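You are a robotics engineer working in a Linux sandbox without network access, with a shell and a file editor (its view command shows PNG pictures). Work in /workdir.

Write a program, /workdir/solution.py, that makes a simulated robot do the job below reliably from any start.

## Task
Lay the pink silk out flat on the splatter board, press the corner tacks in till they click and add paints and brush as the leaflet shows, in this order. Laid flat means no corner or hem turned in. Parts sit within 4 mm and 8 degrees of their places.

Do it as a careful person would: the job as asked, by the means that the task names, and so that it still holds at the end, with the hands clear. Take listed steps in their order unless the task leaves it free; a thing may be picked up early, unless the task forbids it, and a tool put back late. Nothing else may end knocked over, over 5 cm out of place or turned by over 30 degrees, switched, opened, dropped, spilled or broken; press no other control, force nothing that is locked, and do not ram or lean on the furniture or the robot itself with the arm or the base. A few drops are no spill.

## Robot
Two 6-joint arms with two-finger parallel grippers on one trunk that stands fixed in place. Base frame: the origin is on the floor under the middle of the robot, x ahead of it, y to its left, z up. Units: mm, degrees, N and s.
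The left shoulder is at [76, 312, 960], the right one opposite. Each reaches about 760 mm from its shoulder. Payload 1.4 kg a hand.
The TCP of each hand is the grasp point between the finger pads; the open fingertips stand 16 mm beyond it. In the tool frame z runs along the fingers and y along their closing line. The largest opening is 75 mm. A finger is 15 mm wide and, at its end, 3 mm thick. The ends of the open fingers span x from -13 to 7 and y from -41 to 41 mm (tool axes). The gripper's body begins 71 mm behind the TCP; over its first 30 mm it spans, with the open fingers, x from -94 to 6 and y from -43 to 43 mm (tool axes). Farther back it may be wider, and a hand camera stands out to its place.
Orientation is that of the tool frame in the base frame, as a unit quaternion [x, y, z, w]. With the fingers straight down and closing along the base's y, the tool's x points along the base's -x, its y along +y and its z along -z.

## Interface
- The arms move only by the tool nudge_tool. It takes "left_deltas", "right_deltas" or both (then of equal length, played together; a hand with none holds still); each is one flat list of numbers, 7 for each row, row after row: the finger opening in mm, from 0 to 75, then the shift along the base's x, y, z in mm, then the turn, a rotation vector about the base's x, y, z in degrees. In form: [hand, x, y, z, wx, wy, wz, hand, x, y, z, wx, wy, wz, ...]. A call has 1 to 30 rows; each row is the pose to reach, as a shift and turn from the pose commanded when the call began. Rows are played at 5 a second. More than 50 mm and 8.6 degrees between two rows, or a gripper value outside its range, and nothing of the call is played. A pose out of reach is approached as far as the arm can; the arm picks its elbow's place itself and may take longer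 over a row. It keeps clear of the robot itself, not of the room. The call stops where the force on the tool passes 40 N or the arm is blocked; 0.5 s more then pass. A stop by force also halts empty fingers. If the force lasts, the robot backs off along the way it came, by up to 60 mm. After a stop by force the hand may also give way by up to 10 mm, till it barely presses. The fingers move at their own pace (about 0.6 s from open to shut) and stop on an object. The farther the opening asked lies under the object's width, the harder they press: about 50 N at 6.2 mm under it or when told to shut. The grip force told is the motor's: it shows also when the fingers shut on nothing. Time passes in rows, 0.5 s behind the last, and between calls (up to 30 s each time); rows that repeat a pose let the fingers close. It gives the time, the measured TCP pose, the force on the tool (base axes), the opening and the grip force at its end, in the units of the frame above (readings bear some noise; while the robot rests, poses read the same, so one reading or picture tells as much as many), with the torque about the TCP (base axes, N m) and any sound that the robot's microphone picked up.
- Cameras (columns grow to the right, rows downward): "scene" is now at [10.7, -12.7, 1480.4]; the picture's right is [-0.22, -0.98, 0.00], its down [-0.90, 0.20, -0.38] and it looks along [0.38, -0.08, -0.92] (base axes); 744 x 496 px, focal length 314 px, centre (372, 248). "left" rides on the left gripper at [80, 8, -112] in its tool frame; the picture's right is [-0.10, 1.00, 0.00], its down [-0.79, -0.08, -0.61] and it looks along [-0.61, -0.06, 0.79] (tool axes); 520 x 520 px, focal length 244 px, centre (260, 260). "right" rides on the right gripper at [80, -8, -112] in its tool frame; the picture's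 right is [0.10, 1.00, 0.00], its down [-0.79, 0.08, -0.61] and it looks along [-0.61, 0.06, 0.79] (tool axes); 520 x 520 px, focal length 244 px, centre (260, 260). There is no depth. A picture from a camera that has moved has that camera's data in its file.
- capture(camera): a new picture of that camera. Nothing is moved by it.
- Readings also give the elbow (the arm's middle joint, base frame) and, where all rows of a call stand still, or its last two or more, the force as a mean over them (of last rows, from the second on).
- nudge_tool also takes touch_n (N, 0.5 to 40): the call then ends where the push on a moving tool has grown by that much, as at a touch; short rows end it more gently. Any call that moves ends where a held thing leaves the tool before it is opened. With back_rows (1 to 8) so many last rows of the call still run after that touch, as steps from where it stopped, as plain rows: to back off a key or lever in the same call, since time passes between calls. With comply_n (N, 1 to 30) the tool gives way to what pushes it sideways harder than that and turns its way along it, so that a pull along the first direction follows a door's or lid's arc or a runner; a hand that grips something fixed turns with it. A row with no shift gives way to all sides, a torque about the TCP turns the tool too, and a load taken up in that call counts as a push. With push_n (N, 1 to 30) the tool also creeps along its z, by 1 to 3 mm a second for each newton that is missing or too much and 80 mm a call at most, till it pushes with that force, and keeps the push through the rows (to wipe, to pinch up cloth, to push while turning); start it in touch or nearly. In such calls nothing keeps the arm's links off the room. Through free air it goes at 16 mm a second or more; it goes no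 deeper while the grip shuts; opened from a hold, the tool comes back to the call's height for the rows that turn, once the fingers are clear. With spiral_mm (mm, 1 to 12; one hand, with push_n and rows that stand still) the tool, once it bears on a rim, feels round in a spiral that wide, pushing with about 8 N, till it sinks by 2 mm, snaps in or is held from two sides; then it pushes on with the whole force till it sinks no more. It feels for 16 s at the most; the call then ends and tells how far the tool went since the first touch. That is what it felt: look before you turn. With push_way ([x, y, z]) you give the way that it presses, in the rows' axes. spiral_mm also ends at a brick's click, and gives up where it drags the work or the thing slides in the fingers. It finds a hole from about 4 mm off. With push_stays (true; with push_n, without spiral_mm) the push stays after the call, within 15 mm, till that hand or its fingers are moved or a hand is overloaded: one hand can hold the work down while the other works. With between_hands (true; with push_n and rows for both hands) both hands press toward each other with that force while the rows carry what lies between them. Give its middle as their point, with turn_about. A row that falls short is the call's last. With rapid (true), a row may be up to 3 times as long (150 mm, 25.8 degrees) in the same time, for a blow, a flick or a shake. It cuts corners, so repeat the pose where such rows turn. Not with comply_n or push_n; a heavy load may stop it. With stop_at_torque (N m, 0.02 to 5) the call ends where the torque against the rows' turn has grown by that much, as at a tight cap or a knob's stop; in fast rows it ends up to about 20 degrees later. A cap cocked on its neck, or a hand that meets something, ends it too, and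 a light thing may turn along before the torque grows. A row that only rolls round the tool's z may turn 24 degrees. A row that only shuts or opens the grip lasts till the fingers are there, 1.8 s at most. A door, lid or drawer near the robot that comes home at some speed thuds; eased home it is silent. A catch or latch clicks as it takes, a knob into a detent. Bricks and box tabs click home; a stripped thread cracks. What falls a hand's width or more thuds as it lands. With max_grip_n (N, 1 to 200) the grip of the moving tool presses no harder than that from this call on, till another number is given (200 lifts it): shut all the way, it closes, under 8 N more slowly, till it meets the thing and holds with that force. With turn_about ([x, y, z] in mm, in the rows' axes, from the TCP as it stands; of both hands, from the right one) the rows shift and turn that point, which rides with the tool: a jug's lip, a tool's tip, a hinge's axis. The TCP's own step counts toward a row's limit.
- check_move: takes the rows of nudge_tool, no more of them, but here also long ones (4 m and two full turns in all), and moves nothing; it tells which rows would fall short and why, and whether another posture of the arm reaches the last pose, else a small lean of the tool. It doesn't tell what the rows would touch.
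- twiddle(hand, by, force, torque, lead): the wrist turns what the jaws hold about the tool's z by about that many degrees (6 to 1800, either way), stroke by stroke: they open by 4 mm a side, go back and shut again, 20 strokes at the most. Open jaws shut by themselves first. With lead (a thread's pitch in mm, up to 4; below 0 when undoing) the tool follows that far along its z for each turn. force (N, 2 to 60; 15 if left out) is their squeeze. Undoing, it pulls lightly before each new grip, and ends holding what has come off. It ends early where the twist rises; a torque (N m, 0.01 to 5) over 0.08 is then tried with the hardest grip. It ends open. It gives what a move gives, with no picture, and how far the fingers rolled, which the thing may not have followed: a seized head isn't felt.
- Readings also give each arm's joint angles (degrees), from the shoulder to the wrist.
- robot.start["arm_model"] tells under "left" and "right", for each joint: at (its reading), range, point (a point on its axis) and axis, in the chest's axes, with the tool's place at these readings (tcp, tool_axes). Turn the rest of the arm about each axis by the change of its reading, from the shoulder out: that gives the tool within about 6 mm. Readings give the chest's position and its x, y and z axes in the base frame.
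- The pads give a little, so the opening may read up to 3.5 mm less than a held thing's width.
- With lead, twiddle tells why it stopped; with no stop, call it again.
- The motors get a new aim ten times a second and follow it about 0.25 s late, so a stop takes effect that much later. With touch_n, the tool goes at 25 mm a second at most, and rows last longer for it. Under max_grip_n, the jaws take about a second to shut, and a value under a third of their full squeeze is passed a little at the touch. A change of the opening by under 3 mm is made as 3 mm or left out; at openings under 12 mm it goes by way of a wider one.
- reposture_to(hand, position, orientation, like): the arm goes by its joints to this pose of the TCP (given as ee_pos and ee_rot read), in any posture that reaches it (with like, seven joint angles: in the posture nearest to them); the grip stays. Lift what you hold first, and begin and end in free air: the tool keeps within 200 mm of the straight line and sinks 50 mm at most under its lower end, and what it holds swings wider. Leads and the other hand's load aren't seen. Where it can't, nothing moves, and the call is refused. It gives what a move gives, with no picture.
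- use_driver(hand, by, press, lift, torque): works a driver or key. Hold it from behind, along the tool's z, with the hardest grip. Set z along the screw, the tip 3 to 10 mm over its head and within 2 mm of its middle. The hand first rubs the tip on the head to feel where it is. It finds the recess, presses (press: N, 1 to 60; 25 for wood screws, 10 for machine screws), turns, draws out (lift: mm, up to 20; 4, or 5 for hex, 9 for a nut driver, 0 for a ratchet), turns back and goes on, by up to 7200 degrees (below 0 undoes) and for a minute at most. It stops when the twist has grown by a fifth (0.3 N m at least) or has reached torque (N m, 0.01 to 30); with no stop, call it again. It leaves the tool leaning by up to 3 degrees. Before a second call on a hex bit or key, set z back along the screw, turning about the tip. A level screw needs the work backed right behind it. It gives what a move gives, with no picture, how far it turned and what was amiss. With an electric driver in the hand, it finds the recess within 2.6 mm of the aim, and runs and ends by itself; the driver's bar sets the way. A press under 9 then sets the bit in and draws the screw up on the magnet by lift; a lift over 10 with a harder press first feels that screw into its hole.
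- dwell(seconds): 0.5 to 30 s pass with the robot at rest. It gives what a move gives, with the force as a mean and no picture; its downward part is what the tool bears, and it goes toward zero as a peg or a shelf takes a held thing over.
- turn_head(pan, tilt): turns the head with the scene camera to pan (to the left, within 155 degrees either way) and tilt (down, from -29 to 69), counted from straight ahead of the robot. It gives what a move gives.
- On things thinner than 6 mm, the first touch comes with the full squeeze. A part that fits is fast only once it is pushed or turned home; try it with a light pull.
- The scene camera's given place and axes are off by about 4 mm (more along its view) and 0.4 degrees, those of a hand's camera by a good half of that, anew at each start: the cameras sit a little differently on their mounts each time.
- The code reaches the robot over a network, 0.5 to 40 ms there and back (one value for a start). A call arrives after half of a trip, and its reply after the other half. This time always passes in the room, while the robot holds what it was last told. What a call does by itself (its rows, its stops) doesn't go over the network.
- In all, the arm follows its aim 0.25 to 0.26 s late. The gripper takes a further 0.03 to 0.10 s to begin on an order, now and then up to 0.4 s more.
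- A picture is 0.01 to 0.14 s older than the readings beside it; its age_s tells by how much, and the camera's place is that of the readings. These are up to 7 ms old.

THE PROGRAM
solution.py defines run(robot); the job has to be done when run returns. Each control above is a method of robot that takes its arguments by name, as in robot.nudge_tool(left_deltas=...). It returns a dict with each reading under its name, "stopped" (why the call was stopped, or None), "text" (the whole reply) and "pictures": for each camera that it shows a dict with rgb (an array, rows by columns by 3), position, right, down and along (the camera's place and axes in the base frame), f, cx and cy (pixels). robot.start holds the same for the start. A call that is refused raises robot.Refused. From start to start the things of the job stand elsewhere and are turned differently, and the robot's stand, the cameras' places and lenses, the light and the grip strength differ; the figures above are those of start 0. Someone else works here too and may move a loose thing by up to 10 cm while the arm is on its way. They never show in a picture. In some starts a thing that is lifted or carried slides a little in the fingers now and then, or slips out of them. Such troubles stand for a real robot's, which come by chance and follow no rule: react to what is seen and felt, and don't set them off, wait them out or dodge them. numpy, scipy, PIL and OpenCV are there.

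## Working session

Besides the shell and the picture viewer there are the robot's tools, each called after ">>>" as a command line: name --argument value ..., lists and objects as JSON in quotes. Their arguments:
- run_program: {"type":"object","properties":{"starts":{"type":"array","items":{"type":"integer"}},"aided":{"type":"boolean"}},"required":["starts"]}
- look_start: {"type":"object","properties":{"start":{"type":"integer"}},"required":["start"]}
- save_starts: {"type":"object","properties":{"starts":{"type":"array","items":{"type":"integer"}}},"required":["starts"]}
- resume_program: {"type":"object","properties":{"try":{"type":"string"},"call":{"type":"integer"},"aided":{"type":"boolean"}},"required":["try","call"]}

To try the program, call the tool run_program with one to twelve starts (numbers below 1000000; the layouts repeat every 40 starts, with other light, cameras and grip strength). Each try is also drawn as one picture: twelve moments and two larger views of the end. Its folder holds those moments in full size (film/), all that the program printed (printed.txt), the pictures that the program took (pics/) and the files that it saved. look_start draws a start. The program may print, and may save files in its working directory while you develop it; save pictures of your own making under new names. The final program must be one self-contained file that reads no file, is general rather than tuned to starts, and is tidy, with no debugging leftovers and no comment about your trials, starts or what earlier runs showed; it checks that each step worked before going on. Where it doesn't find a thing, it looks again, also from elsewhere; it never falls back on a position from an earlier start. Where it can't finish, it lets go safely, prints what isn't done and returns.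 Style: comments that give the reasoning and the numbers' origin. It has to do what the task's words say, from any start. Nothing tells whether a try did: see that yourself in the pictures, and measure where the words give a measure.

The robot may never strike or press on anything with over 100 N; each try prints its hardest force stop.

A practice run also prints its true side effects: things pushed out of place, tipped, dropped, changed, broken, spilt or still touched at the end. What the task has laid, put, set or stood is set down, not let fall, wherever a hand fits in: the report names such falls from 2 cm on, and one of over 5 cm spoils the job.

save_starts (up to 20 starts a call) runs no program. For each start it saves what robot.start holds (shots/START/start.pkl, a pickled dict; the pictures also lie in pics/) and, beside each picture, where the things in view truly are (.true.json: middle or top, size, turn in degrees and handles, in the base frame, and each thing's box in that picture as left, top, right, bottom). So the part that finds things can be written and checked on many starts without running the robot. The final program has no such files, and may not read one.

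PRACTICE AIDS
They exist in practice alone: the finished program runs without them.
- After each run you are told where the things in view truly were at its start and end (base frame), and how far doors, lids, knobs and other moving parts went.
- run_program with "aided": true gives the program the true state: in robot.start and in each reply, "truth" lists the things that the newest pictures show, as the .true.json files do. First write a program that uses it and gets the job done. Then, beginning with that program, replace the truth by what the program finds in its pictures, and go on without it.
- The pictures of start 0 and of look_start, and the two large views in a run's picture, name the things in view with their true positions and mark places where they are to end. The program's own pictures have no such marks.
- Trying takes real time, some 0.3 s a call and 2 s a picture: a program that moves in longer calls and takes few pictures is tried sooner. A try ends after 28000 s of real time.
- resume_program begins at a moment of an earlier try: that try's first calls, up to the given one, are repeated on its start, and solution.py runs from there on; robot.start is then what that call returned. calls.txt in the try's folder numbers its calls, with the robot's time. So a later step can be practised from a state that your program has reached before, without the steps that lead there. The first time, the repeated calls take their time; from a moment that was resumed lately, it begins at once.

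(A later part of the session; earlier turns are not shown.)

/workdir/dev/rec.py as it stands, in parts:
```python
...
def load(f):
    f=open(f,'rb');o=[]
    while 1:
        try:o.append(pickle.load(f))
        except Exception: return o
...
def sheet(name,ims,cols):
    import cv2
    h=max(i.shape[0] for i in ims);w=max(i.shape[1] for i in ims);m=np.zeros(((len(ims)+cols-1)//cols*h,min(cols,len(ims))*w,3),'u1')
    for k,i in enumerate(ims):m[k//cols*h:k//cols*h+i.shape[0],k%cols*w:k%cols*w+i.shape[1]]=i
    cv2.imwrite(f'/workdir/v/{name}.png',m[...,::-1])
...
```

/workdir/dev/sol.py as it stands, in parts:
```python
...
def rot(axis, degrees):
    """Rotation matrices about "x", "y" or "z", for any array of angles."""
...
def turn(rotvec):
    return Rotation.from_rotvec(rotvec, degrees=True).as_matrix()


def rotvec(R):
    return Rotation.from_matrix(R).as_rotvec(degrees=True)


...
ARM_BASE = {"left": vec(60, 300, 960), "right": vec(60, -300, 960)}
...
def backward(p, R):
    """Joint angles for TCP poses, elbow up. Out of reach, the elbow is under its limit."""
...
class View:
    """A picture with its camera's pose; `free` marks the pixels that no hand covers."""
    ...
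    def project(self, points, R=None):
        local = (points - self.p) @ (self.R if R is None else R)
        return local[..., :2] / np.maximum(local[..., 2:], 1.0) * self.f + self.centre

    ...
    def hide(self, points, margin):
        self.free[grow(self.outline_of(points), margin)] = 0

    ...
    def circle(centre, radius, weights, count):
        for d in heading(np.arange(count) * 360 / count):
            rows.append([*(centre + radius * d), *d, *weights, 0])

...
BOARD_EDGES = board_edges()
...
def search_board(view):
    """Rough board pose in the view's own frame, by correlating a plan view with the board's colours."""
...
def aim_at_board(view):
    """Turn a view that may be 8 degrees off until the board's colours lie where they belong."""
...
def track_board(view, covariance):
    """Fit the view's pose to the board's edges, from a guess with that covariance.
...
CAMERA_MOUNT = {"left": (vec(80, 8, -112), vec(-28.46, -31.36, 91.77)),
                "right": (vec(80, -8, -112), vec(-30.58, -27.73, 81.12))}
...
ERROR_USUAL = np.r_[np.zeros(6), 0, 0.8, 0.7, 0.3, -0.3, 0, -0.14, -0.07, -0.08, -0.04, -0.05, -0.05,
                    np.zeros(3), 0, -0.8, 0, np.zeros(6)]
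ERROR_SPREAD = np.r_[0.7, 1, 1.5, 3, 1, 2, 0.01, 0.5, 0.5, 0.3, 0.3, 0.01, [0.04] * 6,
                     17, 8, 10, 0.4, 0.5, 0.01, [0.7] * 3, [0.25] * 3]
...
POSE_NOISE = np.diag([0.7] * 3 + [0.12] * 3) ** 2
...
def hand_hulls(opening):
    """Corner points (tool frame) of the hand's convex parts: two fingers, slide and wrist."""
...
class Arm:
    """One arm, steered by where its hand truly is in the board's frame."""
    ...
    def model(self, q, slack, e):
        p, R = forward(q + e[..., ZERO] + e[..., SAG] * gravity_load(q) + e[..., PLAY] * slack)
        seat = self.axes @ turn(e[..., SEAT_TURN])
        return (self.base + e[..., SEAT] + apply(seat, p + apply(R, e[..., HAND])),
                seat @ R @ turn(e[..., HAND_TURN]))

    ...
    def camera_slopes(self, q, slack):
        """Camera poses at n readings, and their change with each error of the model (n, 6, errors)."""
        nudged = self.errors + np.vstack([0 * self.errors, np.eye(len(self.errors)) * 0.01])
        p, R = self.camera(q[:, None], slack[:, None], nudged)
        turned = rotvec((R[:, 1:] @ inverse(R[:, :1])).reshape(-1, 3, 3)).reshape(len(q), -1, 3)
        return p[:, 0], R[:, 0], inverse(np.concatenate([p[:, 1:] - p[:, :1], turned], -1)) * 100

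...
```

```bash
cd /workdir && cat dev/src/40_arm.py dev/src/55_robot.py
```

```text
# ---------------------------------------------------------------- the arms

# The hand cameras' nominal mounts (place and rotation vector in the tool frame).
CAMERA_MOUNT = {"left": (vec(80, 8, -112), vec(-28.46, -31.36, 91.77)),
                "right": (vec(80, -8, -112), vec(-30.58, -27.73, 81.12))}
FINGERTIP, WIDE_OPEN, LINK_RADIUS = 16.0, 75.0, 48.0

# The motors' readings are off by joint zeros, sag under weight, play in the
# gears and the seat of the arm and of the hand. These are fitted to pictures
# of the board; below are their usual values and how far they stray.
ZERO, SAG, PLAY, SEAT, SEAT_TURN, HAND, HAND_TURN = (
    slice(0, 6), slice(6, 12), slice(12, 18), slice(18, 21), slice(21, 24), slice(24, 27), slice(27, 30))
ERROR_USUAL = np.r_[np.zeros(6), 0, 0.8, 0.7, 0.3, -0.3, 0, -0.14, -0.07, -0.08, -0.04, -0.05, -0.05,
                    np.zeros(3), 0, -0.8, 0, np.zeros(6)]
ERROR_SPREAD = np.r_[0.7, 1, 1.5, 3, 1, 2, 0.01, 0.5, 0.5, 0.3, 0.3, 0.01, [0.04] * 6,
                     17, 8, 10, 0.4, 0.5, 0.01, [0.7] * 3, [0.25] * 3]
# What that model leaves unexplained at any one pose: 0.5 mm and 0.1 degrees, with some to spare.
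POSE_NOISE = np.diag([0.7] * 3 + [0.12] * 3) ** 2
# A joint comes to rest this far short of its command (degrees), by friction.
FRICTION = vec(0.22, 0.6, 0.55, 0.35, 0.3, 0.4)
# N m for each degree that a joint's command leads its reading, measured by pressing on the board.
STIFFNESS = vec(1.4, 1.4, 1.4, 0.22, 0.22, 0.22)
# The robot keeps its hands out of this box round its own plate (base frame, probed with check_move).
GUARDED = Solid((0, 0, 828), (180, 444, 42))


def hand_hulls(opening):
    """Corner points (tool frame) of the hand's convex parts: two fingers, slide and wrist."""
    hulls = []
    for side in (-1, 1):
        y = opening / 2
        hulls.append(np.vstack([grid((-4, 7), (side * y, side * (y + 3.5)), [FINGERTIP]),
                                grid((-42, 7), (side * y, side * (y + 13)), [-30]),
                                grid((-88, 7), (side * y, side * (y + 26)), (-66, -82))]))
    return hulls + [grid((-94, 7), (-50, 50), (-68, -104)), grid((-80, -10), (-36, 36), (-100, -200))]


def hand_balls(opening):
    """The hand as balls, rows of centre (tool frame) and radius: fingers, slide, motor, camera strut, camera."""
    balls = []
    for z in (14.3, 9, 3, -5, -15, -28, -42, -58):
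        back, thick = (np.interp(z, (-66, -30, FINGERTIP), sizes) for sizes in ((-88, -42, -9), (20, 12, 3.5)))
        for x in np.linspace(back + thick / 2, 7 - thick / 2, 3 if z > -20 else 4):
            balls += [(x, side * (opening + thick) / 2, z, 0.55 * thick) for side in (-1, 1)]
    return np.vstack([balls, grid((-78, -44, -10), (-30, 0, 30), [-87], [22]), (-44, 0, -125, 38),
                      (15, 0, -134, 14), (48, 0, -127, 14), (86, -8, -120, 19), (86, 8, -120, 19)])


def away(R):
    """The way in which open fingers leave a part without brushing it.

    That is as near to straight up as may be, but fingers that point at the robot back out from under its plate.
    """
    wish, across = UP + np.maximum(-R[..., :1, 2], 0) * (1.2, 0, 0), R[..., :, 1]
    return unit(wish - across * (across * wish).sum(-1, keepdims=True))


def find_fingertip(view, near):
    """The pixel of a dark fingertip's very end, which points up in the picture; None on a dark ground."""
    u, v = np.round(near).astype(int)
    patch = cv2.resize(view.rgb[v - 16:v + 24, u - 22:u + 22].mean(2).astype(np.float32), None, fx=4, fy=4)
    dark, light = np.percentile(patch, (4, 60))
    pieces = blobs(patch < (dark + light) / 2, 400)
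    if light - dark < 50 or len(pieces) != 1 or pieces[0][0].any():
        return None
    points = pixels_of(pieces[0])
    top = points[:, 1].min()
    end = points[points[:, 1] < top + 20, 0]
    return vec(u - 22.375 + end.mean() / 4, v - 16.5 + top / 4) if np.ptp(end) < 50 else None


class Link:
    """The robot, with its newest readings."""

    def __init__(self, robot):
        self.robot = robot
        self.reply = robot.start
        self.clicks = 0

    def call(self, name, **arguments):
        try:
            self.reply = getattr(self.robot, name)(**arguments)
        except self.robot.Refused as refusal:
            raise Trouble(f"{name} was refused: {refusal}") from refusal
        self.clicks += any(sound in self.reply["text"].partition("heard")[2] for sound in ("snap", "click"))
        return self.reply

    def picture(self, camera):
        return self.robot.capture(camera=camera)["pictures"][camera]

    def play(self, paths):
        """Run paths {arm: joint rows} of equal length together. True if nothing cut them short."""
        commands = np.array([arm.commands(path) for arm, path in paths.items()])
        # nudge_tool takes rows of up to 50 mm and 8.6 degrees; longer ones are split.
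        p, R = forward(commands)
        turned = norm(rotvec((R[:, 1:] @ inverse(R[:, :-1])).reshape(-1, 3, 3))).reshape(len(paths), -1)
        splits = np.maximum(norm(np.diff(p, axis=1)) / 48, turned / 8.2).max(0).astype(int) + 1
        rows = np.concatenate([np.linspace(commands[:, k], commands[:, k + 1], count + 1)[1:]
                               for k, count in enumerate(splits)])
        for batch in np.array_split(rows, (len(rows) + 29) // 30):
            orders = {arm.name + "_deltas": arm.deltas(batch[:, k]) for k, arm in enumerate(paths)}
            reply = self.call("nudge_tool", **orders)
            whole = not reply["stopped"] and "out of reach" not in reply["text"]
            for arm, command in zip(paths, batch[-1]):
                arm.command, arm.pushed = command, arm.push
                arm.take_note(whole)
            if not whole:
                return False
        return True


class Arm:
    """One arm, steered by where its hand truly is in the board's frame."""

    def __init__(self, link, name):
        self.link, self.name, self.side = link, name, 1 if name == "left" else -1
        self.base, self.axes = ARM_BASE[name], np.eye(3)
        self.errors, self.covariance = ERROR_USUAL.copy(), np.diag(ERROR_SPREAD ** 2)
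        self.sightings, self.mounts, self.mount_known = [], [], False
        self.mount, self.mount_axes = CAMERA_MOUNT[name][0], turn(CAMERA_MOUNT[name][1])
        self.opening = WIDE_OPEN
        self.q = self.read_joints()
        self.command = self.q.copy()
        self.way = np.zeros(6)      # which way each joint was last driven, -1 to 1
        self.slack = np.zeros(6)    # on which side of its play each joint rests
        self.droop = np.zeros(6)    # command minus reading that is not friction
        self.friction = FRICTION.copy()
        self.local = np.zeros(3)    # what the last picture added to the model, good near there
        self.push = np.zeros(3)     # the force that the hand is to put on its work by the end of the next move
        self.pushed = np.zeros(3)
        self.touching = False
        self.held = None            # the part in the fingers, in the tool frame
        self.gain = None

    def read_joints(self):
        """The joint readings, whose rounding is made good by the finer reading of the TCP's place."""
        reply = self.link.reply
        swing, shoulder, _, elbow, pitch, yaw, roll = reply[self.name + "_joint angles"]
        q = vec(-self.side * swing, shoulder, elbow, pitch, self.side * (yaw - 90), self.side * roll)
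        miss = reply[self.name + "_ee_pos"] - ARM_BASE[self.name] - forward(q)[0]
        return q + np.degrees(np.linalg.pinv(levers(q).T) @ miss / 1000)

    @property
    def width(self):
        return self.link.reply[self.name + "_gripper_width"]

    @property
    def force(self):
        return self.axes @ self.link.reply[self.name + "_ft_force"]

    def model(self, q, slack, e):
        p, R = forward(q + e[..., ZERO] + e[..., SAG] * gravity_load(q) + e[..., PLAY] * slack)
        seat = self.axes @ turn(e[..., SEAT_TURN])
        return (self.base + e[..., SEAT] + apply(seat, p + apply(R, e[..., HAND])),
                seat @ R @ turn(e[..., HAND_TURN]))

    def pose(self, q=None):
        """True TCP pose, now or at other joint readings."""
        p, R = self.model(self.q if q is None else q, self.slack, self.errors)
        return p + self.local, R

    def balls(self, q, opening):
        """Centres (n, balls, 3) and radii of balls that cover hand and arm at n joint readings."""
        p, R = self.pose(q)
        hand, (a, b, c) = hand_balls(opening), link_angles(q)
        outward = heading(q[:, 0]) @ self.axes.T
        chain = [p - R @ WRIST_TO_TCP]
        for lean, length, count in ((c, WRIST_LINK, 1), (b, FOREARM, 4), (a, UPPER_ARM / 4, 1)):
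            for _ in range(count):
                chain.append(chain[-1] - length / count * (sin(lean)[:, None] * outward + cos(lean)[:, None] * UP))
        return (np.concatenate([p[:, None] + hand[:, :3] @ inverse(R), np.stack(chain, 1)], 1),
                np.r_[hand[:, 3], [LINK_RADIUS] * len(chain)])

    def guard_gap(self, q, opening):
        """At n joint readings: mm left till the robot stops the hand. It trusts its motors and ignores the camera."""
        (p, R), hand = forward(q), hand_balls(opening)[:-4]
        return (GUARDED.distance(ARM_BASE[self.name] + p[:, None] + hand[:, :3] @ inverse(R)) - hand[:, 3]).min(1)

    def joints(self, p, R):
        """Joint readings at which the TCP truly has these poses."""
        e = self.errors
        unseat = inverse(self.axes @ turn(e[SEAT_TURN]))
        R = unseat @ R @ inverse(turn(e[HAND_TURN]))
        q = backward(apply(unseat, p - self.local - self.base - e[SEAT]) - R @ e[HAND], R) - e[ZERO]
        q = q - e[SAG] * gravity_load(q - e[SAG] * gravity_load(q)) - e[PLAY] * self.slack
        # A joint that turns back has to cross its play first.
        return q - e[PLAY] * (np.clip(self.slack + (q - self.q) / 0.1, -1, 1) - self.slack)

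    # ---- seeing

    def camera(self, q, slack, e):
        p, R = self.model(q, slack, e)
        return p + R @ self.mount, R @ self.mount_axes

    def camera_slopes(self, q, slack):
        """Camera poses at n readings, and their change with each error of the model (n, 6, errors)."""
        nudged = self.errors + np.vstack([0 * self.errors, np.eye(len(self.errors)) * 0.01])
        p, R = self.camera(q[:, None], slack[:, None], nudged)
        turned = rotvec((R[:, 1:] @ inverse(R[:, :1])).reshape(-1, 3, 3)).reshape(len(q), -1, 3)
        return p[:, 0], R[:, 0], inverse(np.concatenate([p[:, 1:] - p[:, :1], turned], -1)) * 100

    def refit(self):
        """Fit the arm's errors to all sightings of the board so far."""
        q, slack, seen_p, seen_R, A, b = (np.array(column) for column in zip(*self.sightings))
        prior = np.diag(ERROR_SPREAD ** -2.0)
        for sweep in range(3):
            p, R, slopes = self.camera_slopes(q, slack)
            miss = b - apply(A, np.hstack([p - seen_p, rotvec(R @ inverse(seen_R))]))
            # After the first sweep, a sighting that disagrees with the rest loses its say.
            weight = 1 / np.sqrt(1 + (norm(miss) / 5) ** 2 * (sweep > 0))
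            J = (A @ slopes * weight[:, None, None]).reshape(-1, len(prior))
            self.covariance = np.linalg.inv(J.T @ J + prior)
            pull = J.T @ (miss * weight[:, None]).ravel() - prior @ (self.errors - ERROR_USUAL)
            self.errors = self.errors + self.covariance @ pull

    def fit_mount(self, picture):
        """Find the camera's seat on the hand from where it sees the open fingertips."""
        view = View(picture, CAMERA_MOUNT[self.name][0], self.mount_axes)
        ends = grid([6.3], (-self.width / 2 - 1.8, self.width / 2 + 1.8), [FINGERTIP])
        found = [find_fingertip(view, uv) for uv in view.project(ends)]
        if all(uv is not None for uv in found):
            across = [np.eye(3) - np.outer(d, d) for d in view.rays(np.array(found))]
            mount = np.linalg.solve(sum(across), sum(M @ end for M, end in zip(across, ends)))
            # Something dark behind a finger lengthens it, so two pictures have to agree on a likely place.
            if norm(mount - self.mount) < 16 and any(norm(mount - other) < 1 for other in self.mounts):
                self.mount, self.mount_known = mount, True
            self.mounts.append(mount)

    def look(self, covers):
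        """A picture with its true pose. The board, where it shows, corrects the arm's model."""
        picture = self.link.picture(self.name)
        if self.width > 70 and not self.mount_known:
            self.fit_mount(picture)
        (p,), (R,), (slopes,) = self.camera_slopes(self.q[None], self.slack[None])
        view = View(picture, p, R)
        tcp, axes = self.model(self.q, self.slack, self.errors)
        for hull in hand_hulls(self.width):
            view.hide(tcp + hull @ axes.T, 2 if self.mount_known else 8)
        bare = view.free.copy()
        for hull in covers:
            view.hide(hull, 2)
        # A hand that bears on something is bent by it; such a picture says little about the free arm.
        noise = POSE_NOISE * (9 if self.touching else 1)
        covariance = slopes @ self.covariance @ slopes.T + noise
        if len(self.sightings) < 2:
            aim_at_board(view)
        fit = track_board(view, covariance)
        if fit is None:
            view.p, view.R = p + self.local, R
        else:
            A, b = fit
            soften = np.linalg.inv(np.linalg.cholesky(np.eye(6) + A @ noise @ A.T))
            self.sightings.append((self.q, self.slack, view.p, view.R, soften @ A, soften @ b))
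            self.refit()
            seen = view.p - view.R @ self.mount_axes.T @ self.mount
            self.local = seen - self.model(self.q, self.slack, self.errors)[0]
        view.balance(self.gain)
        view.free, self.gain = bare, view.gain
        return view

    # ---- moving

    def commands(self, path):
        """The present command and one for each row. Each joint is led by its friction and its share of the push.

        A command that simply lay deeper would also push sideways, as the arm is much stiffer along itself.
        """
        last, rows = self.q, [self.command]
        for q, push in zip(path, np.linspace(self.pushed, self.push, len(path) + 1)[1:]):
            self.way, last = np.clip(self.way + (q - last) / 0.05, -1, 1), q
            rows.append(q + self.droop + self.friction * self.way + levers(q) @ push / STIFFNESS)
        return rows

    def deltas(self, commands):
        """Joint commands as the rows that nudge_tool and check_move take."""
        p, R = forward(np.vstack([self.command, commands]))
        turns = rotvec(R @ R[0].T)
        # The robot blends the rows' rotation vectors, so these must not flip over at 180 degrees.
        for k in range(1, len(turns)):
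            turns[k] = min(turns[k], turns[k] - 360 * unit(turns[k]), key=lambda w: norm(w - turns[k - 1]))
        return np.c_[[self.opening] * len(commands), p[1:] - p[0], turns[1:]].ravel().tolist()

    def take_note(self, as_ordered):
        """After a move, learn from how far each joint trails its command."""
        q = self.read_joints()
        moved, self.q = q - self.q, q
        far = abs(moved) > 1
        self.slack = np.where(far, self.way, np.clip(self.slack + moved / 0.12, -1, 1))
        self.local = self.local * np.exp(-abs(moved).max() / 25)
        if not as_ordered:
            # A call that is cut short leaves the command about where the arm is.
            self.command, self.push, self.pushed = q + self.droop, np.zeros(3), np.zeros(3)
        elif not self.touching:
            trail = self.command - q - self.droop
            driven = (abs(self.way) > 0.9) & (abs(moved) > 0.1)
            surprise = np.where(driven, trail - self.friction * self.way,
                                trail - np.clip(trail, -self.friction, self.friction))
            # Weight explains up to a degree. Beyond that the command itself was not where it was thought to be.
            usual = np.clip(surprise, -1, 1)
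            self.command = self.command - (surprise - usual)
            self.droop = self.droop + 0.8 * usual
            self.friction = np.clip(self.friction + 0.1 * usual * self.way * driven, FRICTION / 2, FRICTION * 2)

    def line(self, p, R=None, step=30.0, rows=0):
        """Joint rows along a straight line to a pose: so many, or else `step` mm apart."""
        p0, R0 = self.pose()
        w = np.zeros(3) if R is None else rotvec(R @ R0.T)
        count = rows or int(max(norm(p - p0) / step, norm(w) / min(6.0, step / 2))) + 1
        t = np.arange(1, count + 1)[:, None] / count
        return self.joints(p0 + t * (p - p0), turn(t * w) @ R0)

    def allowed(self, p, R):
        """Whether the robot's own guard lets the hand come down to this pose."""
        above, goal = self.joints(np.array([p + 50 * away(R), p]), R)
        rows = self.deltas(np.vstack([np.linspace(self.command, above, 9)[1:], goal]))
        text = self.link.robot.check_move(**{self.name + "_deltas": rows})["text"]
        return "9" not in text.split("(")[0]  # the rows that fall short are listed before the reason

    def follow(self, path):
        if joint_room(path).min() < min(0.0, joint_room(self.q)) - 3:
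            raise Trouble(f"out of the {self.name} arm's reach")
        return self.link.play({self: path})

    def move(self, p, R=None, step=30.0):
        if not self.follow(self.line(p, R, step)):
            raise Trouble(f"the {self.name} arm was stopped")

    def settle(self, p, R, within=0.7):
        """Creep up on a pose until the readings say that it is reached."""
        for _ in range(4):
            if norm(self.pose()[0] - p) < within:
                break
            self.move(p, R)

    def grip(self, opening, most=200):
        """Work the fingers, with at most so many newtons, while the arm keeps its command."""
        self.opening, row = opening, [float(opening)] + [0.0] * 6
        if self.link.call("nudge_tool", max_grip_n=most, **{self.name + "_deltas": row})["stopped"]:
            self.take_note(False)
        self.q = self.read_joints()


# --------------------------------------------------------------- the robot

# Views of the board with the joints well spread, to fit an arm's errors: aim, distance, yaw, lean, roll.
CALIBRATION = (((-20, 60), 290, 0, 5, 0), ((0, 120), 260, 25, 20, -40), ((-40, 0), 240, -30, 15, 50),
               ((20, 60), 250, 0, 40, 0), ((-60, 100), 240, -60, 25, 20), ((-60, -40), 240, 60, 25, -20))


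class Robot:
    """Both arms and the head, looking and moving about the room."""

    def __init__(self, robot):
        self.link = Link(robot)
        self.left, self.right = self.arms = [Arm(self.link, name) for name in HANDS]
        self.head = self.head_gain = self.room = None

    def find_board(self):
        for arm in self.arms:
            arm.follow(joint_line(arm.q, PARKED[arm.name]))
        for pan, tilt in ((0, 58), (-20, 52), (20, 52)):
            self.link.call("turn_head", pan=pan, tilt=tilt)
            view = View(self.link.picture("scene"))
            p, R = view.p, view.R
            origin, axes = search_board(view)
            view.p, view.R = axes.T @ (p - origin), axes.T @ R
            if track_board(view, np.diag([40, 40, 30, 0.3, 0.3, 4.0]) ** 2):
                break
        else:
            raise Trouble("the splatter board is not to be seen")
        self.head = (view.p, view.R)
        axes = rot("z", rotvec(view.R @ R.T)[2])
        for arm in self.arms:
            arm.base, arm.axes = view.p + axes @ (arm.base - p), axes
        self.room = Room(self.arms)
        self.room.chart([self.overview()])

    def calibrate(self, arm):
        for aim, distance, yaw, lean, roll in CALIBRATION:
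            self.look_at(arm, vec(*aim, 0), distance, arm.side * yaw, lean, arm.side * roll)
        if len(arm.sightings) < 3:
            raise Trouble(f"the {arm.name} hand's camera does not find the board")

    def overview(self):
        view = View(self.link.picture("scene"), *self.head)
        self.room.mask(view)
        view.balance(self.head_gain)
        self.head_gain = view.gain
        return view

    def look(self, arm):
        parts = self.room.loose + self.room.placed + [a.held.moved(*a.pose()) for a in self.arms if a.held]
        view = arm.look([self.room.holder.corners()] + [part.solid().corners() for part in parts])
        self.room.mask(view, arm)
        return view

    def look_at(self, arm, aim, distance, *posture):
        """A list with the view, or an empty one if the hand can't get there."""
        arm.opening = WIDE_OPEN
        for q in self.room.viewpoints(arm, aim, distance, *posture)[:60:20]:
            with suppress(Trouble):
                self.travel(arm, q)
                return [self.look(arm)]
        return []

    def travel(self, arm, q, ignore=None):
        for _ in range(2):
            if arm.follow(self.room.route(arm, q, ignore)):
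                return
        raise Trouble(f"the {arm.name} arm was stopped on its way")

    def ease(self, arm):
        """Take the push off without moving the part."""
        p, R = arm.pose()
        # The readings sink by 0.15 mm for each newton while the hand stays where it is.
        rows, arm.push = np.tile(arm.joints(p - 0.15 * arm.push, R), (2 + int(norm(arm.push) / 4), 1)), 0 * UP
        arm.follow(rows)

    def lift(self, arm):
        """Take the hand off what it touches."""
        self.ease(arm)
        arm.move(arm.pose()[0] + 15 * UP, step=6)
        arm.touching = False
        # Drawing back a little as it rises keeps a stretched arm within its reach.
        back = heading(bearing(arm.base - arm.pose()[0])) * (arm.q[2] < 50)
        arm.move(arm.pose()[0] + 35 * UP + 12 * back)

    def withdraw(self):
        """After a mishap: open the empty hands that are down at the work and lift them off it."""
        for arm in self.arms:
            with suppress(Trouble):
                if arm.pose()[0][2] < 100 and not arm.held:
                    self.ease(arm)
                    arm.grip(min(arm.width + GAPE, WIDE_OPEN))
                    self.lift(arm)

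    def park(self, arm):
        if abs(arm.q - PARKED[arm.name]).max() > 3:
            self.travel(arm, PARKED[arm.name])
```

```bash
cd /workdir && python3 dev/mont.py v/a.png 4 0.9 runs/033_start253/pics/0{09,11,13,16,18,21}_left.png runs/033_start253/pics/000_left.png runs/033_start253/pics/000_right.png; ls v/a.png*; cat dev/mont.py
```

```text
v/a.png
#!/usr/bin/env python3
"""mont.py out cols scale file[:x0,y0,x1,y1] ...   hand pictures are shown as taken"""
import sys,cv2,numpy as np,os
out,cols,sc=sys.argv[1],int(sys.argv[2]),float(sys.argv[3])
ims=[]
for a in sys.argv[4:]:
    f,*c=a.split(':')
    im=cv2.imread(f)
    if c and c[0]:
        x0,y0,x1,y1=map(int,c[0].split(','));im=im[y0:y1,x0:x1]
    if len(c)>1: im=im[::-1,::-1]
    im=cv2.resize(im,None,fx=sc,fy=sc,interpolation=cv2.INTER_CUBIC if sc>1 else cv2.INTER_AREA)
    cv2.putText(im,os.path.basename(f)[:-4],(3,12),0,.45,(0,0,255),1)
    ims.append(im)
h=max(i.shape[0] for i in ims);w=max(i.shape[1] for i in ims)
rows=(len(ims)+cols-1)//cols
m=np.zeros((rows*h,cols*w,3),np.uint8)
for k,i in enumerate(ims): m[k//cols*h:k//cols*h+i.shape[0],k%cols*w:k%cols*w+i.shape[1]]=i
cv2.imwrite(out,m)
```

View /workdir/v/a.png

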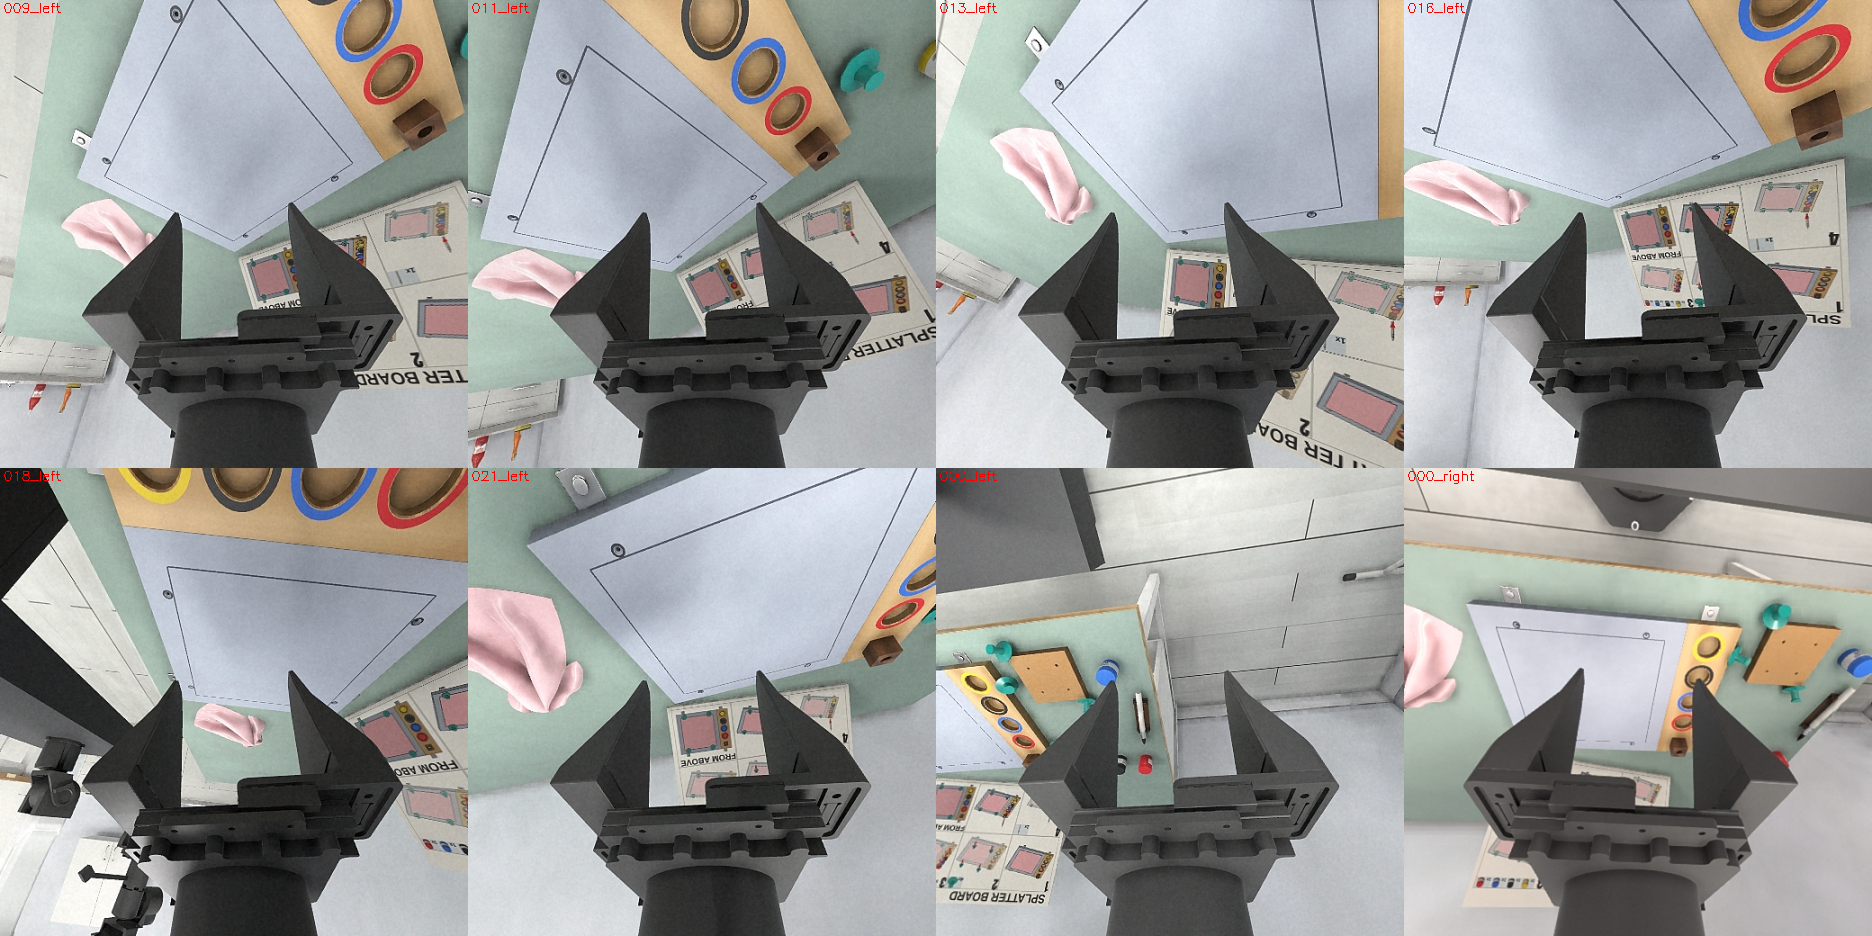

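```bash
cd /workdir && cat runs/033_start253/pics/009_left.json; cat runs/033_start253/pics/005_scene.json; cat dev/rec.py; cat dev/stub_full.py
```

```text
{"position": [328.1, 58.2, 1020.1], "right": [0.7293, 0.6841, 0.0066], "down": [0.4027, -0.437, 0.8043], "along": [0.5532, -0.5839, -0.5942], "f": 244.3, "cx": 260.0, "cy": 260.0, "age_s": 0.034}{"position": [23.4, 0.0, 1490.8], "right": [0.0002, -1.0, 0.0], "down": [-0.8491, -0.0002, -0.5282], "along": [0.5282, 0.0001, -0.8491], "f": 319.8, "cx": 372.0, "cy": 248.0, "age_s": 0.045}"""Recorder for practice runs: wraps the robot, logs to out.txt, pickles views."""
import sys,pickle,time,traceback,numpy as np
np.set_printoptions(precision=1,suppress=True,linewidth=200)
import sol
class Rec:
    def __init__(s,robot):
        s._r=robot;s.start=robot.start;s.Refused=robot.Refused;s.n=0;s.truth=robot.start.get('truth');s.f=open('replies.pkl','wb');s.t=0
        pickle.dump((0,'start',{},robot.start),s.f)
    def __getattr__(s,name):
        def f(**kw):
            s.n+=1
            r=getattr(s._r,name)(**kw);s.truth=r.get('truth',s.truth);s.t=r.get('t',s.t)
            pickle.dump((s.n,name,kw,r),s.f);s.f.flush()
            if name!='check_move':
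                odd=[l for l in r['text'].split('\n') if not l.startswith(('stops so far','t:','left_','right_','chest','head','taken','left joints','right joints'))]
                if odd or r['stopped']: print(f'  [{s.n}]',r['stopped'],'|'.join(odd)[:260])
            return r
        return f
def tsilk():
    s=[t for t in R.truth or [] if t['name']=='pink silk']
    return f"T{(np.array(s[0]['own_corners'])-R.B).round().astype(int).tolist()} {s[0]['lies_open']} top{s[0]['top_z']-760:.0f}".replace(', ',' ') if s else ''
def fmt(x):
    if isinstance(x,sol.Assembly):snap(x);return ''
    if isinstance(x,sol.Silk):
        m=x.miss
        if m<15:return f"lack {x.lacks[:2]} short {x.shortfalls.ravel()} miss {m:.1f} "+tsilk()
        return f'lack {x.lacks[:2].round()} '+tsilk()
    if isinstance(x,sol.Part):
        s=f'<{x.name} {x.centre} tilt {sol.angle_between(x.axis,sol.UP):.0f}@{sol.bearing(x.axis):.0f} q{x.quality:.2f}'
        T=[t for t in R.truth or [] if x.name.split()[-1]==t['name'].split()[-1] and (x.shape is not sol.POT or x.colour in t['name'])]
        if T:
            t=min(T,key=lambda t:sol.norm(t['centre']-R.B-x.centre));s+=f" err {x.centre-(t['centre']-R.B)} t{t['tilt']}"
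        return s+'>'
    return round(float(x),2) if isinstance(x,(float,np.floating)) else x
def start(robot):
    global R
    sys.stdout=open('out.txt','w',buffering=1);R=Rec(robot)
    import os
    R.k=int(os.getcwd().split('start')[-1].split('_')[0]);R.B=LAY[R.k%40][0]
    sol.log=lambda *a:print(f'[{R.n} {R.t:.0f}s]',*[fmt(x) for x in a])
    init=sol.Robot.__init__
    def ini(s,r):init(s,r);R.rob=s
    sol.Robot.__init__=ini
    def show(t,*arms):
        for a in arms:R.capture(camera=a.name)
        R.capture(camera='scene');sol.log(t,tsilk(),*[a.force for a in arms])
    sol.show=show
    ov=sol.Robot.overview
    def o(s):
        v=ov(s);v.n=R.n;pickle.dump(dict(n=R.n,cam='scene',p=v.p,R=v.R,free=np.packbits(v.free>0),gain=v.gain,truth=R.truth),vf);vf.flush();return v
    sol.Robot.overview=o
    vf=open('views.pkl','wb');look=sol.Arm.look
    def lk(s,*a,**k):
        n=len(s.sightings);v=look(s,*a,**k);v.n=R.n
        pickle.dump(dict(n=R.n,cam=s.name,p=v.p,R=v.R,free=np.packbits(v.free>0),tcp=s.pose(),width=s.width,board=len(s.sightings)>n,local=s.local,gain=v.gain,held=s.held and (s.held.foot,s.held.axis),truth=R.truth),vf);vf.flush();return v
    sol.Arm.look=lk
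    return R
sol.Shape.__reduce__=lambda s:{id(sol.TACK):'TACK',id(sol.POT):'POT',id(sol.BRUSH):'BRUSH'}[id(s)]
sol.Link.__getstate__=lambda s:dict(s.__dict__,robot=None)
def snap(o):
    pickle.dump(o,open(f'snap{R.n}.pkl','wb'))
def restore(run,n,robot=None):
    o=pickle.load(open(f'/workdir/runs/{run}/snap{n}.pkl','rb'))
    if robot:o.robot.link.robot=robot;robot.n=n
    return o
def load(f):
    f=open(f,'rb');o=[]
    while 1:
        try:o.append(pickle.load(f))
        except Exception: return o
def views(d):
    rep={r[0]:r[3] for r in load(d+'/replies.pkl')};o={}
    for x in load(d+'/views.pkl'):
        v=sol.View(rep[x['n']]['pictures'][x['cam']],x['p'],x['R']);v.free=np.unpackbits(x['free'])[:v.free.size].reshape(v.free.shape).astype('f4');v.x=x;v.gain=x.get('gain',v.gain);v.n=x['n'];v.solids=solids(int(d.split('start')[-1].split('_')[0]));o[x['n']]=v
    return o
def old():
    o={}
    for k,(rgb,f,c,p,R,free,b) in pickle.load(open('/workdir/dev/old_views.pkl','rb')).items():
        v=sol.View(dict(rgb=rgb,f=f,cx=c[0],cy=c[1]),p,R);v.free=np.unpackbits(free)[:v.free.size].reshape(v.free.shape).astype('f4');v.board=b;o[k]=v
    return o
LAY=pickle.load(open('/workdir/dev/layouts.pkl','rb'))
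def zoom(v,c,mm=35,px=380):
    """virtual camera looking at c, up is up; returns View"""
    import cv2
    z=sol.unit(c-v.p);x=sol.unit(np.cross(z,sol.UP));d=sol.norm(c-v.p)
    w=sol.View(dict(rgb=np.zeros((px,px,3),'u1'),f=px/2/mm*d,cx=px/2,cy=px/2),v.p,np.column_stack([x,np.cross(z,x),z]))
    uv=v.project(w.p+100*w.rays(sol.grid(range(px),range(px))[:,::-1])).reshape(px,px,2).astype('f4')
    w.rgb=cv2.remap(v.rgb,uv[...,0],uv[...,1],cv2.INTER_CUBIC);return w
def sheet(name,ims,cols):
    import cv2
    h=max(i.shape[0] for i in ims);w=max(i.shape[1] for i in ims);m=np.zeros(((len(ims)+cols-1)//cols*h,min(cols,len(ims))*w,3),'u1')
    for k,i in enumerate(ims):m[k//cols*h:k//cols*h+i.shape[0],k%cols*w:k%cols*w+i.shape[1]]=i
    cv2.imwrite(f'/workdir/v/{name}.png',m[...,::-1])
def scenes(ks=range(40)):
    SV=pickle.load(open('/workdir/dev/scene_poses.pkl','rb'))
    for k in ks:
        v=sol.View(pickle.load(open(f'/workdir/shots/{k}/start.pkl','rb'))['pictures']['scene'],*SV[k][:2]);v.balance(None);v.solids=solids(k);yield k,v
def draw(v,part,mm=35,px=200,text=''):
    import cv2
    w=zoom(v,part.centre,mm,px)
    for u in w.project(part.contour(v)[0]):cv2.circle(w.rgb,tuple(np.round(u).astype(int)),0 if px<250 else 1,(255,0,255),-1)
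    cv2.putText(w.rgb,text,(3,12),0,.4,(255,0,0));return w.rgb

def solids(k):
    B,T=LAY[k%40];t=[t for t in T if 'block' in t['name']][0];S=sol.Solid
    return [S((0,0,-520),(2000,2000,500)),S((0,42.6,-50),(154.8,197.4,50)),S((119,198,15),[15]*3),S(t['centre']-B,(55,55,9),sol.rot('z',t['yaw']))]
import sys,traceback; sys.path.insert(0,'/workdir/dev')
import rec,sol
def run(robot):
    robot=rec.start(robot)
    try: sol.run(robot)
    except Exception: sol.log(traceback.format_exc()[-700:])
```

```bash
cd /workdir && cat > dev/t_cal.py <<'E'
import sys,json,glob,cv2,numpy as np
sys.path.insert(0,'/workdir/dev')
import sol,rec
from sol import *
d=sys.argv[1]; hand=sys.argv[2]
def pic(f):
    p=json.load(open(f[:-4]+'.json'));p['rgb']=cv2.imread(f)[...,::-1].copy();return p
sc=sorted(glob.glob(d+'/pics/*_scene.png'))[1]
view=View(pic(sc));p,R=view.p,view.R
o,ax=search_board(view);print('rough',o,rotvec(ax))
view.p,view.R=ax.T@(p-o),ax.T@R
print(track_board(view,np.diag([40,40,30,.3,.3,4.])**2) is not None, view.p, rotvec(view.R@R.T))
axes=rot('z',rotvec(view.R@R.T)[2])
print('board at',p-axes.T@view.p)
def ov(v,t=''):
    im=v.rgb.copy()
    for u in v.project(BOARD_EDGES[:,:3]):cv2.circle(im,tuple(np.round(u).astype(int)),1,(255,0,255),-1)
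    cv2.putText(im,t,(3,14),0,.5,(255,0,0));return im
ims=[]
class L: pass
arm=Arm.__new__(Arm);arm.name=hand;arm.base=view.p+axes@(ARM_BASE[hand]-p);arm.axes=axes;arm.errors=ERROR_USUAL.copy();arm.covariance=np.diag(ERROR_SPREAD**2)
arm.mount,arm.mount_axes=CAMERA_MOUNT[hand][0],turn(CAMERA_MOUNT[hand][1])
for f in sorted(glob.glob(d+f'/pics/*_{hand}.png'))[1:7]:
    P=pic(f);v=View(P)
    Rt=v.R@arm.mount_axes.T;pt=v.p-Rt@arm.mount
    q=backward(pt-ARM_BASE[hand],Rt)
    (cp,),(cR,),(sl,)=arm.camera_slopes(q[None],np.zeros((1,6)))
    v=View(P,cp,cR);tcp,a=arm.model(q,0*q,arm.errors)
    for h in hand_hulls(75):v.hide(tcp+h@a.T,8)
    ims.append(ov(v,'guess'))
    aim_at_board(v);t=rotvec(v.R@cR.T)
    i2=ov(v,'aim')
    fit=track_board(v,sl@arm.covariance@sl.T+POSE_NOISE)
    print(f[-12:],q,'aim',t,fit is not None,v.p-cp,rotvec(v.R@cR.T))
    ims.append(ov(v,'fit') if fit else i2)
rec.sheet('a',[cv2.resize(i,None,fx=.9,fy=.9) for i in ims],4)
E
python3 dev/t_cal.py runs/033_start253 left
```

```text
rough [458. -84. 760.] [0. 0. 0.]
True [-426.7   85.6  729.8] [-0.2  0.4  0.2]
board at [449.7 -87.4 761. ]
009_left.png [-42.7  41.2  58.2  64.8  -0.8   1.5] aim [ 0.6 -0.7 -2.6] True [4.5 9.6 3.1] [-1.2  0.1 -2.1]
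011_left.png [-43.1  30.8  84.3  45.6  11.8  -0.9] aim [ 3.3 -0.7 -4.6] True [ 5.5 -5.8  2.7] [ 3.1  0.7 -2.3]
013_left.png [-38.1  46.   60.7  52.6 -15.4  16.2] aim [-1.3 -0.7 -1.4] True [3.  9.1 3. ] [-1.2 -0.7 -2.3]
016_left.png [-37.9  20.5 108.9  10.4  -1.6   2.8] aim [-0. -2. -0.] True [5.3 8.  1.5] [-0.3 -0.6 -2.4]
018_left.png [-32.7  33.   82.2  53.8 -23.  -43.7] aim [-0.  -2.7 -1.4] True [8.5 5.9 0.7] [-1.5 -0.7 -2. ]
021_left.png [-61.7  60.3  34.6  70.7  25.8  49.7] aim [ 0.6  0.6 -1.3] True [1.5 8.6 6.1] [-0.5  1.1 -1.8]
```

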